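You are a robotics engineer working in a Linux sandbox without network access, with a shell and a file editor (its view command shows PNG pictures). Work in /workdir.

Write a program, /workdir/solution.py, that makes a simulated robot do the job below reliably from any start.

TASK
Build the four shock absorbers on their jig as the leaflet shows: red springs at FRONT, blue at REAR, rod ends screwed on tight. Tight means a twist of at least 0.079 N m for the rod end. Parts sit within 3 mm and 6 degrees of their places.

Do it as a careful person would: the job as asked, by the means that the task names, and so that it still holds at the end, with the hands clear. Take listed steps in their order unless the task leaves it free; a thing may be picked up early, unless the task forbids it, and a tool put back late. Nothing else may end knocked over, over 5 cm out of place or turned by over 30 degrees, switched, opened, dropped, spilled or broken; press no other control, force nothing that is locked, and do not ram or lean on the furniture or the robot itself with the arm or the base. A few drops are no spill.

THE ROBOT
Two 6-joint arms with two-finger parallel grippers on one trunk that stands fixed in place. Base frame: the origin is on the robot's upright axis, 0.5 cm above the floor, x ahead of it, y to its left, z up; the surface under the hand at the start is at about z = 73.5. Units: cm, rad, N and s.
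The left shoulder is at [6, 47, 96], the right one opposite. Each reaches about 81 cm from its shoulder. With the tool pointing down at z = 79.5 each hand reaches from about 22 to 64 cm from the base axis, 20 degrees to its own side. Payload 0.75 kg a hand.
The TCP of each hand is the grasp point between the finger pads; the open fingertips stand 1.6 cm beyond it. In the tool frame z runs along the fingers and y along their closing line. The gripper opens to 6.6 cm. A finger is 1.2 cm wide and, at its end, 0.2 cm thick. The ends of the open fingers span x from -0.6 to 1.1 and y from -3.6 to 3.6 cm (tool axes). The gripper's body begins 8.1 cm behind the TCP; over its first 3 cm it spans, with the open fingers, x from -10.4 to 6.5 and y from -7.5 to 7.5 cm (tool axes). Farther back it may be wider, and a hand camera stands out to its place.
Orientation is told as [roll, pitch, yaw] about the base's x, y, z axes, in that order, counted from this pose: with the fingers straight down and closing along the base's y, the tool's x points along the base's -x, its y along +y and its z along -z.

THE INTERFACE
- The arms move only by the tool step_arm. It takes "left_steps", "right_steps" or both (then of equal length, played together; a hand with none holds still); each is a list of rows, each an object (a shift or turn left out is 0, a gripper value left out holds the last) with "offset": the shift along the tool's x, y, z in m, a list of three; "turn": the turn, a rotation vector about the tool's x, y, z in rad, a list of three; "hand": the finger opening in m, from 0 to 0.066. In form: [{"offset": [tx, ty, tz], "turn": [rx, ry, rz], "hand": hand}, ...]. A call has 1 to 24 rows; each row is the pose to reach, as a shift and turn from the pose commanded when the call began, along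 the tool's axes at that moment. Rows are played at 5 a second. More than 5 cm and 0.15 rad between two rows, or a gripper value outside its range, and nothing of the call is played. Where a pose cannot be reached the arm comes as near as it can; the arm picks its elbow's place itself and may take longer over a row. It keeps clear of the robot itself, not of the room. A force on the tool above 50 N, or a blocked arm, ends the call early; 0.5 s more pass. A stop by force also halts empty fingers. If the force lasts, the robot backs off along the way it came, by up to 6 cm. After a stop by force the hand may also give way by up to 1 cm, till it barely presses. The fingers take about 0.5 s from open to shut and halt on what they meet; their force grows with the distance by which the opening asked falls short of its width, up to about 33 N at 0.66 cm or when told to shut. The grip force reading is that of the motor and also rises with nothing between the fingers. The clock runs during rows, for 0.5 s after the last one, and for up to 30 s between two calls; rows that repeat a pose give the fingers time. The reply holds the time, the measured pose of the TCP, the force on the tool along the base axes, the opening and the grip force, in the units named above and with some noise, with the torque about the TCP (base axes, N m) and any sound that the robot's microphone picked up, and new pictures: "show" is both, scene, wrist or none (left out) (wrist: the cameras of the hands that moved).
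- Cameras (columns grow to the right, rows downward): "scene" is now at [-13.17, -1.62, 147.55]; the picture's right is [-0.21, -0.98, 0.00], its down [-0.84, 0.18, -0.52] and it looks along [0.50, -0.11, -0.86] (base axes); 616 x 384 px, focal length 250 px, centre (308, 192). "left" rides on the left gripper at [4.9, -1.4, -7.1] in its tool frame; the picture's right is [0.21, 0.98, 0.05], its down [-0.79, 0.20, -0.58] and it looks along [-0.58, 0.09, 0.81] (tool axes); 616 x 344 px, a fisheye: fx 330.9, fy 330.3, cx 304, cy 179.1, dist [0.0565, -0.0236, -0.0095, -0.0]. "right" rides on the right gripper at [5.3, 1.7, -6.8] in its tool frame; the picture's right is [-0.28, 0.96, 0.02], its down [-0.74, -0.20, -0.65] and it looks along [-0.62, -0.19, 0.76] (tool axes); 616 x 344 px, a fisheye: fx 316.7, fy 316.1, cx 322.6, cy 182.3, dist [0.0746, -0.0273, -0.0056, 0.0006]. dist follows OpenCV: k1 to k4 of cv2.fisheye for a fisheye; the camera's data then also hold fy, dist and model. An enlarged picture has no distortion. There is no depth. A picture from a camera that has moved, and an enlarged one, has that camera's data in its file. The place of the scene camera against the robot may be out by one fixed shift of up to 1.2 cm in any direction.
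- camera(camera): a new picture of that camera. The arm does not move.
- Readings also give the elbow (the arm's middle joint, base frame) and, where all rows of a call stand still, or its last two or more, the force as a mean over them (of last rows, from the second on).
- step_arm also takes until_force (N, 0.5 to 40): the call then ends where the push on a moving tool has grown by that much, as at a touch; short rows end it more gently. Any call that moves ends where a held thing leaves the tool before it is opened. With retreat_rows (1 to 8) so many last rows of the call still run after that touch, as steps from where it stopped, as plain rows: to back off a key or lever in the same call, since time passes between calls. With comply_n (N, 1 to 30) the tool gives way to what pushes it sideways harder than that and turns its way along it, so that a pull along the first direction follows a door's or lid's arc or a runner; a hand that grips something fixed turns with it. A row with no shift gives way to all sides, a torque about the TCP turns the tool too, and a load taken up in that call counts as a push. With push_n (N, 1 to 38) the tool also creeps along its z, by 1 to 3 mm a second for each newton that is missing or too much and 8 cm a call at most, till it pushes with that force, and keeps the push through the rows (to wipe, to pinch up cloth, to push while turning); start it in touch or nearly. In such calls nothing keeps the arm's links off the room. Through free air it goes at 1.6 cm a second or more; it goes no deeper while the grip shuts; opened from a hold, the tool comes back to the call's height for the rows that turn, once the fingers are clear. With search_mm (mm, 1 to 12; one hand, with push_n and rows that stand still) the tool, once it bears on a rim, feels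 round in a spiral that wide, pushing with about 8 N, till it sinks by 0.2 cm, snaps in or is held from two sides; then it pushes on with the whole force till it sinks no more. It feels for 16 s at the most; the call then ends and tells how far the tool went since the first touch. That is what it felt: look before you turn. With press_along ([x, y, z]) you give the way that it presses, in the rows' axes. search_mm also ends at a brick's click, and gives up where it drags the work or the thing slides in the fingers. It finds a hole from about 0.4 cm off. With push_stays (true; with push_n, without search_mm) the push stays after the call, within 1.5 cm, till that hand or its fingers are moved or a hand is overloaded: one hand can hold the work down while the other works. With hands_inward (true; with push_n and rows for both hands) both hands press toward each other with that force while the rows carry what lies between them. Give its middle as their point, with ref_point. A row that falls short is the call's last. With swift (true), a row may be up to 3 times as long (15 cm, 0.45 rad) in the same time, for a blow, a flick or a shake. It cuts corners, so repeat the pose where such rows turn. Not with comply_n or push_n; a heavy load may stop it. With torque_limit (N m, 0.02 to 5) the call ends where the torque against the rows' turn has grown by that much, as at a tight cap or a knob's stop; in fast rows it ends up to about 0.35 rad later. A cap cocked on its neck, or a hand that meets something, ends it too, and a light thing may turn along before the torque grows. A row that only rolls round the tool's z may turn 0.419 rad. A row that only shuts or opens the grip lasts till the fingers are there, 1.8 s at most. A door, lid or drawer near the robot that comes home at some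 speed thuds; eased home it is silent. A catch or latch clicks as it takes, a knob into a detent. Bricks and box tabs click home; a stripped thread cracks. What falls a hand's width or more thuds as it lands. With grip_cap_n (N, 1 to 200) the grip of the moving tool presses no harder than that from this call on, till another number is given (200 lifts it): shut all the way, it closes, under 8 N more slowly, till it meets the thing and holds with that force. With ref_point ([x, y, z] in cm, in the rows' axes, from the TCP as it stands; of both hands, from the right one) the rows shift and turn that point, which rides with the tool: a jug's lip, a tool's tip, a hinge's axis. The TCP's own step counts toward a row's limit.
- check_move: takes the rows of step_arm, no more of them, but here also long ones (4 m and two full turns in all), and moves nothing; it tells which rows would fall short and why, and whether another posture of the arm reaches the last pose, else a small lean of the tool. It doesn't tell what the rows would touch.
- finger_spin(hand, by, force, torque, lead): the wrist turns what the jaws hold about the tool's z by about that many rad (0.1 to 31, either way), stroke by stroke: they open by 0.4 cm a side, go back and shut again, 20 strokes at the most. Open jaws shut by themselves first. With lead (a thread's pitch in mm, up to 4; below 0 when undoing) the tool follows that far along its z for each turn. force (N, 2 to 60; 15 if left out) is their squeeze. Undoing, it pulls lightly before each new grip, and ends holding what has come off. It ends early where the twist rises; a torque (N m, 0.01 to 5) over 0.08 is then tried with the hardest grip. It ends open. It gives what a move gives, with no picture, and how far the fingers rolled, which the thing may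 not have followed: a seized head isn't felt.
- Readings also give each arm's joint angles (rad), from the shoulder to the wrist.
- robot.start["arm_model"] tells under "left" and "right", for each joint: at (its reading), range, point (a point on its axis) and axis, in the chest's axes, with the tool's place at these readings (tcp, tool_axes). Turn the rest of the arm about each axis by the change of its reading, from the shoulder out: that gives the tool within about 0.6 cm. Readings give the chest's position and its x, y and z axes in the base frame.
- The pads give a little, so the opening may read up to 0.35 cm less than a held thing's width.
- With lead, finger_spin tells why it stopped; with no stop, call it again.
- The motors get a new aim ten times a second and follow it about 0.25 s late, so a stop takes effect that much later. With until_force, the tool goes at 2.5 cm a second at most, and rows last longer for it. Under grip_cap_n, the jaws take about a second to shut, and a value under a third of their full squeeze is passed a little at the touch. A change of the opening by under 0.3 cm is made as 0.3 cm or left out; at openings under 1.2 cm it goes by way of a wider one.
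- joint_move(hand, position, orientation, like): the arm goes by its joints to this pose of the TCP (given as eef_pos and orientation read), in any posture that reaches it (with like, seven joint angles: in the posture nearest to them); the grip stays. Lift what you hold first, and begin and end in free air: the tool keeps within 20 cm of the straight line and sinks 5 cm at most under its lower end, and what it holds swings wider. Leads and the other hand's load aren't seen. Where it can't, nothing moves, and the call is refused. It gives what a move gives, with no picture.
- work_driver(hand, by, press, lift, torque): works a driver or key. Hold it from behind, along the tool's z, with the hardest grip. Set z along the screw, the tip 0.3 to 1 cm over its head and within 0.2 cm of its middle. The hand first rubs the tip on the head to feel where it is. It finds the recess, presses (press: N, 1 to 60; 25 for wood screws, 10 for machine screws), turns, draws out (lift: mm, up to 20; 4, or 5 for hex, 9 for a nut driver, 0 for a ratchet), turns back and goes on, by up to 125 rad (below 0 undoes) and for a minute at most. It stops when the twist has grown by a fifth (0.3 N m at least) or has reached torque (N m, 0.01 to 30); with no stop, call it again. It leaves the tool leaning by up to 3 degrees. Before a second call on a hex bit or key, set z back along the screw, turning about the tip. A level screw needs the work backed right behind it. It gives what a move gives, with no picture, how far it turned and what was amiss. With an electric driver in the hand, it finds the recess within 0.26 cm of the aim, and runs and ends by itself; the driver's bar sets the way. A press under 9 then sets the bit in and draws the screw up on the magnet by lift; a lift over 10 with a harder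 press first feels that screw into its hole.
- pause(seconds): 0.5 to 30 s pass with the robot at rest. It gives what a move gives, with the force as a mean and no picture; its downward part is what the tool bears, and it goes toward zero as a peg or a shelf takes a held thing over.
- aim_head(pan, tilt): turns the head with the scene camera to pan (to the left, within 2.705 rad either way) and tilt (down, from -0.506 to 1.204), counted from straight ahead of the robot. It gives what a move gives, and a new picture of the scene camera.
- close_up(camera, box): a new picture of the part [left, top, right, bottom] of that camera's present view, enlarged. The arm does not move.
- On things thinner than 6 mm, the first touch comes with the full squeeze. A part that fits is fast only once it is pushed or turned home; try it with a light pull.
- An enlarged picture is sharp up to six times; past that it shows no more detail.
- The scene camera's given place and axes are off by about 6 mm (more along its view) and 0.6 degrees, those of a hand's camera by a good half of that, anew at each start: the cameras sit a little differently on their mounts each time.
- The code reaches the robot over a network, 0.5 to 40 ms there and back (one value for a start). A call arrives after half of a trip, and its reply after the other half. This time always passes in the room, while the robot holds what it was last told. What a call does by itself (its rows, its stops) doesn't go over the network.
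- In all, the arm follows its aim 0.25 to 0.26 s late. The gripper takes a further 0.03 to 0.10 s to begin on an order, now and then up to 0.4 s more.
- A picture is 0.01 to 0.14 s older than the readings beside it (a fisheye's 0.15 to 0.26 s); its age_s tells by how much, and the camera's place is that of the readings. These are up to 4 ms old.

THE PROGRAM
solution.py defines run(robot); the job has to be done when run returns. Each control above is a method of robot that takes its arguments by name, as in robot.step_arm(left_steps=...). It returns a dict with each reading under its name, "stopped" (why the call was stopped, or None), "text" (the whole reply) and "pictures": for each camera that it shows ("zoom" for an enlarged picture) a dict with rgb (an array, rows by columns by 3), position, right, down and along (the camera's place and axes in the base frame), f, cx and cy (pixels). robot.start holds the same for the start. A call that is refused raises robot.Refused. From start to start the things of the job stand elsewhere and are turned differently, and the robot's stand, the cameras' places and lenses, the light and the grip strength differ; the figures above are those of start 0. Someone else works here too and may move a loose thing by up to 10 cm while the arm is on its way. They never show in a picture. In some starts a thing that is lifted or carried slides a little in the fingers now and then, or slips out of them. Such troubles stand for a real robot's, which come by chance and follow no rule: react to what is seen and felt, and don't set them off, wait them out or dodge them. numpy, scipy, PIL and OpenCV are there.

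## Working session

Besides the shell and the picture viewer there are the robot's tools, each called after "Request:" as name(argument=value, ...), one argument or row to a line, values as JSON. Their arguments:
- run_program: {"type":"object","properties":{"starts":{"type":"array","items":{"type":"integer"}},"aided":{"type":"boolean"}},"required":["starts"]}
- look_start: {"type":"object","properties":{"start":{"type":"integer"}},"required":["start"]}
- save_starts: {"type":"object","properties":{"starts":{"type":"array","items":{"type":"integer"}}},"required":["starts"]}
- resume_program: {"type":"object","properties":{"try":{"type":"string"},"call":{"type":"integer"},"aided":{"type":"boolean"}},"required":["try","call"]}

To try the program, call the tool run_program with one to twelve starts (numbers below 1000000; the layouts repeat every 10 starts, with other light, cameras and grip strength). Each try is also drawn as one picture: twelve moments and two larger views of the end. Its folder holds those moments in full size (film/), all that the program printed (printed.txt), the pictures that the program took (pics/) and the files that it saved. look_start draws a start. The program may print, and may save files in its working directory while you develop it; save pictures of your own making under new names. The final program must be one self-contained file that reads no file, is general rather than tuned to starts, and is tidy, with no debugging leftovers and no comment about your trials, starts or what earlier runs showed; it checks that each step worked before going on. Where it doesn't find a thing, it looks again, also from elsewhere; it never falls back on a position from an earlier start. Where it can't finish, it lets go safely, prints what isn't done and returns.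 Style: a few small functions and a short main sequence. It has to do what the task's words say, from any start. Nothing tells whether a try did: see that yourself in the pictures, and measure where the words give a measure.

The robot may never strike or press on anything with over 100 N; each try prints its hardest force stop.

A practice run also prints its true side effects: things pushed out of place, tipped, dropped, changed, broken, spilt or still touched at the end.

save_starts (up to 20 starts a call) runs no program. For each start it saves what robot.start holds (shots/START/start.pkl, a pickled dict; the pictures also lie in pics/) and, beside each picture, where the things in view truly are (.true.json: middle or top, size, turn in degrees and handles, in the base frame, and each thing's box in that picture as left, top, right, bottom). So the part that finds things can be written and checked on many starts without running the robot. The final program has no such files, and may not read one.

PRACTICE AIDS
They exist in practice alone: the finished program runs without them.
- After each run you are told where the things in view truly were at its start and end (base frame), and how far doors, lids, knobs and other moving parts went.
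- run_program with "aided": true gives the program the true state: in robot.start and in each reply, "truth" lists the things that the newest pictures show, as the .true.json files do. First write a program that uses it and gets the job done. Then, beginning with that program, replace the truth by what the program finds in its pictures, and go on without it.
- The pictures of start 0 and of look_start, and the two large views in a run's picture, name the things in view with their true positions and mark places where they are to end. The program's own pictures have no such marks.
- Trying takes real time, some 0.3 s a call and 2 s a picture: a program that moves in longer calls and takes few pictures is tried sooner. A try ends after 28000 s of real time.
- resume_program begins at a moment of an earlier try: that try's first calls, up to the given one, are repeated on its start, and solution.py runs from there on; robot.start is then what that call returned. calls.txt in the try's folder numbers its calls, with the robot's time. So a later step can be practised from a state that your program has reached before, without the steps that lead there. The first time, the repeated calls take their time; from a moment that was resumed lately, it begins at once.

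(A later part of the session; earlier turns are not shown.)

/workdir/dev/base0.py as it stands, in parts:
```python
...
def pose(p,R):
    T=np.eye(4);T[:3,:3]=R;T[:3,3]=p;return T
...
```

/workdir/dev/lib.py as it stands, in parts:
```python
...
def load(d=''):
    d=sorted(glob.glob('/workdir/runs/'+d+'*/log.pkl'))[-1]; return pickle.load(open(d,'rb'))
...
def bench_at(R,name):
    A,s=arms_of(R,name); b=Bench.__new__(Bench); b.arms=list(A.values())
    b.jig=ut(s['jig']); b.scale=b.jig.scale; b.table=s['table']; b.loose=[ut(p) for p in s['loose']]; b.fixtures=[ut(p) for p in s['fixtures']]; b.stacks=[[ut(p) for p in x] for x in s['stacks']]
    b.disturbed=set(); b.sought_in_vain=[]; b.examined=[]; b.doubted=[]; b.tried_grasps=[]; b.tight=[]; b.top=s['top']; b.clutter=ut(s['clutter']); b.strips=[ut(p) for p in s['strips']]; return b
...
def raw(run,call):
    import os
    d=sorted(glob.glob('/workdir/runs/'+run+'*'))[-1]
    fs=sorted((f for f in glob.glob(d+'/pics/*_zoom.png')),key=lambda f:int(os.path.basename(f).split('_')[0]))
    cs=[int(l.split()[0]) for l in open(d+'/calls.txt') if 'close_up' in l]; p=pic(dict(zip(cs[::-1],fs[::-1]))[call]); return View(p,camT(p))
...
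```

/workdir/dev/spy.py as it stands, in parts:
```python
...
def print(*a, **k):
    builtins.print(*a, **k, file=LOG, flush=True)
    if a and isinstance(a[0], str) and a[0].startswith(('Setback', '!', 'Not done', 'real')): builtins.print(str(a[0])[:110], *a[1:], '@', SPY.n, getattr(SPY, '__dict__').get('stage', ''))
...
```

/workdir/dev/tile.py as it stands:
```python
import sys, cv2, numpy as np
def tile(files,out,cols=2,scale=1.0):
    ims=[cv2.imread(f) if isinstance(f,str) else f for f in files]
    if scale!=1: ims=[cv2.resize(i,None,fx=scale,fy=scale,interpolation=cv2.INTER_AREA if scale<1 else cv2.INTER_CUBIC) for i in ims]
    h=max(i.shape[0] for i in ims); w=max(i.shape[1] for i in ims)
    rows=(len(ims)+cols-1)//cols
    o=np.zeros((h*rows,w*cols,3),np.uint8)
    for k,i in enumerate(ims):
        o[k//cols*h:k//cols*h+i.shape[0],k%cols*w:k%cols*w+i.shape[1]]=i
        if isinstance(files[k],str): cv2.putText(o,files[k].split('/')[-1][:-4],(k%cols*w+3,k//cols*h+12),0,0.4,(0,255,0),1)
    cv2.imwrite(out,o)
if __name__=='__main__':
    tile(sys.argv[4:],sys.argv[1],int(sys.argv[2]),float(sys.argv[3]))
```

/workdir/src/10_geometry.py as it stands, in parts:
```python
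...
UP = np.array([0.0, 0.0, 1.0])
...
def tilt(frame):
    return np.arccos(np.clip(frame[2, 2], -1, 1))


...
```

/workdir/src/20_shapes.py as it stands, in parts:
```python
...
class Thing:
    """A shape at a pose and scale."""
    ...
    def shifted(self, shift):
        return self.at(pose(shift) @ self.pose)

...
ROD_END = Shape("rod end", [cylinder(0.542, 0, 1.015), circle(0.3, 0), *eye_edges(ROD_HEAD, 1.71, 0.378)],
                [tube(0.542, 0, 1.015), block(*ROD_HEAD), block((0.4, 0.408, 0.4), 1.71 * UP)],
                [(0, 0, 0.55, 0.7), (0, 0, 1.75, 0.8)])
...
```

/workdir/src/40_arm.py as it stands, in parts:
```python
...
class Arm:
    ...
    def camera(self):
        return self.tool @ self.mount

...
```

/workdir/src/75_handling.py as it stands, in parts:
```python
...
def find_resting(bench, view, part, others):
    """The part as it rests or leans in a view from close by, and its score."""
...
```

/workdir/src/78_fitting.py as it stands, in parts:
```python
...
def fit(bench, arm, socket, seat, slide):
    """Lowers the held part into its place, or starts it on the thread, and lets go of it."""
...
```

```bash
cd /workdir/dev; export OMP_NUM_THREADS=1 OPENBLAS_NUM_THREADS=1; grep -H -A3 "^examine.* 0\.[0-9]* [0-9]*$" ../runs/05[0-7]*/log.txt | cut -c9-150 | head -40; cat > t32.py <<'EOF'
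from lib import *
R,_=load('050_start103'); b=bench_at(R,None); b.strips=[]; b.scale=7.5/7; b.jig=b.jig.shifted(np.array([0,90,0]))
for c in (1483,1576,1668):
    v=raw('071_start124',c); res=[]
    mid=v.camera[:3,3]+18*v.camera[:3,2]
    for dz in (-.5,0,.5):
        b.table=mid[2]-1.0+dz
        part=Thing(ROD_END,pose(mid-1.25*UP),b.scale)
        f,s=find_resting(b,v,part,[]); sh=v.fit(f,[],2,(.01,)*3+(.002,)*3,f.middle)[1]; res.append((round(s,2),round(sh,2),int(np.degrees(tilt(f.pose)))))
    print(c,mid.round(1),*res,flush=True)
EOF
time timeout 200 python3 t32.py 2>&1 | sed 's/np.float64//g' | tail -n 5
```

```text
051_start52/log.txt:examine [ 45.28 -15.7   75.53] [-1.04 -0.37  1.1 ] [ 98.  65. 167.] 0.7 1485
051_start52/log.txt-fetch rod end inf
051_start52/log.txt-Setback: no rod end can be picked up
051_start52/log.txt-Traceback (most recent call last):

052_start67/log.txt:examine [ 65.86 -14.9   74.36] [-0.01  1.09  0.47] [ 86.  52. 142.] 0.84 1674
052_start67/log.txt-fetch rod end 2.65
052_start67/log.txt-take right rod end [90. 89.] 1.85 [ 48.48 -43.38  75.04] off [ 0.07 -0.02 -0.19] miss [ 0.08 -0.05  0.03] 1.39 q2 1.35 168
052_start67/log.txt-  plan right 1 0.51 1.03
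1483 [ 37.9 -63.2  79.5] ((0.63), (0.52), 94) ((0.67), (0.57), 70) ((0.77), (0.56), 60)
1576 [ 55.1 -64.2  79.7] ((0.53), (0.43), 0) ((0.54), (0.42), 1) ((0.53), (0.39), 2)
1668 [ 50.4 -37.1  79.7] ((0.16), (0.11), 66) ((0.14), (0.08), 113) ((0.16), (0.09), 67)
real	1m33.383s
user	1m32.716s
sys	0m0.220s
```

```bash
cd /workdir/dev; export OMP_NUM_THREADS=1 OPENBLAS_NUM_THREADS=1; sed -i 's/+18\*v.camera/+26*v.camera/; s/for dz in (-.5,0,.5)/for dz in (-.3,.3)/' t32.py; time timeout 200 python3 t32.py 2>&1 | sed 's/np.float64//g' | tail -n 5; grep -A45 "^examine.* 0\.84 1674" ../runs/052_start67/log.txt | grep "^take\|^examine\|^Setback\|^fetch" | cut -c1-130 | head; grep -h "^examine" ../runs/05[345]*/log.txt | awk '{print $(NF-1)}' | sort -n | head -12 | tr '\n' ' '
```

```text
1483 [ 43.9 -67.1  76. ] ((0.76), (0.69), 0) ((0.77), (0.63), 62)
1576 [ 61.5 -67.4  76.2] ((0.79), (0.49), 82) ((0.64), (0.4), 148)
1668 [ 57.6 -36.5  76.2] ((0.23), (0.19), 112) ((0.21), (0.14), 109)
examine [ 65.86 -14.9   74.36] [-0.01  1.09  0.47] [ 86.  52. 142.] 0.84 1674
fetch rod end 2.65
take right rod end [90. 89.] 1.85 [ 48.48 -43.38  75.04] off [ 0.07 -0.02 -0.19] miss [ 0.08 -0.05  0.03] 1.39 q2 1.35 1684
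1.15 real	0m53.421s
user	0m53.188s
sys	0m0.168s
```

```bash
cd /workdir; cmp solution.py runs/071_start129/solution.py && echo same-as-run; head -n 24 solution.py; grep -n "open(\|truth\|pickle\|print(" solution.py | grep -v "\.open(\|def open" | cut -c1-150; grep -n -i "#.*\(start [0-9]\|run [0-9]\|trial\|earlier\|debug\|todo\)" solution.py; tail -n 18 solution.py
```

```text
same-as-run
"""Builds four shock absorbers on their jig with two soft arms, guided by the cameras.

Lengths are in cm, angles in rad, poses are 4 x 4 matrices in the base frame.
"""
import contextlib
import functools
import itertools

import cv2
import numpy as np
from numpy.linalg import inv, norm
from scipy.ndimage import binary_erosion, binary_fill_holes
from scipy.optimize import least_squares
from scipy.spatial.distance import cdist
from scipy.spatial.transform import Rotation


class Setback(Exception):
    """A step did not work."""


# ---------------------------------------------------------------- geometry

UP = np.array([0.0, 0.0, 1.0])
1823:            print(f"Setback: {setback}")
1961:            print(f"Setback: {setback}")
2165:            print(f"Setback: {setback}")
2178:            print(f"Setback: {setback}")
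2184:        print("Not done: nothing is built, as the jig was not found.")
2195:            print(f"Not done: shock absorber {socket + 1} from the front, from its {next_part(bench, socket).name} on.")
            print(f"Setback: {setback}")


def run(robot):
    bench = set_up(robot)
    if bench is None:
        print("Not done: nothing is built, as the jig was not found.")
        return
    failed = []
    for _ in range(2 * len(STEPS)):
        due = [step for step in STEPS if next_part(bench, step[1]) is step[0] and failed.count(step) < 2]
        if due and not persist(bench, *due[0]):
            failed.append(due[0])
            clear_hands(bench)
    clear_hands(bench)
    for socket in range(len(SOCKET_PLACES)):
        if next_part(bench, socket):
            print(f"Not done: shock absorber {socket + 1} from the front, from its {next_part(bench, socket).name} on.")
```

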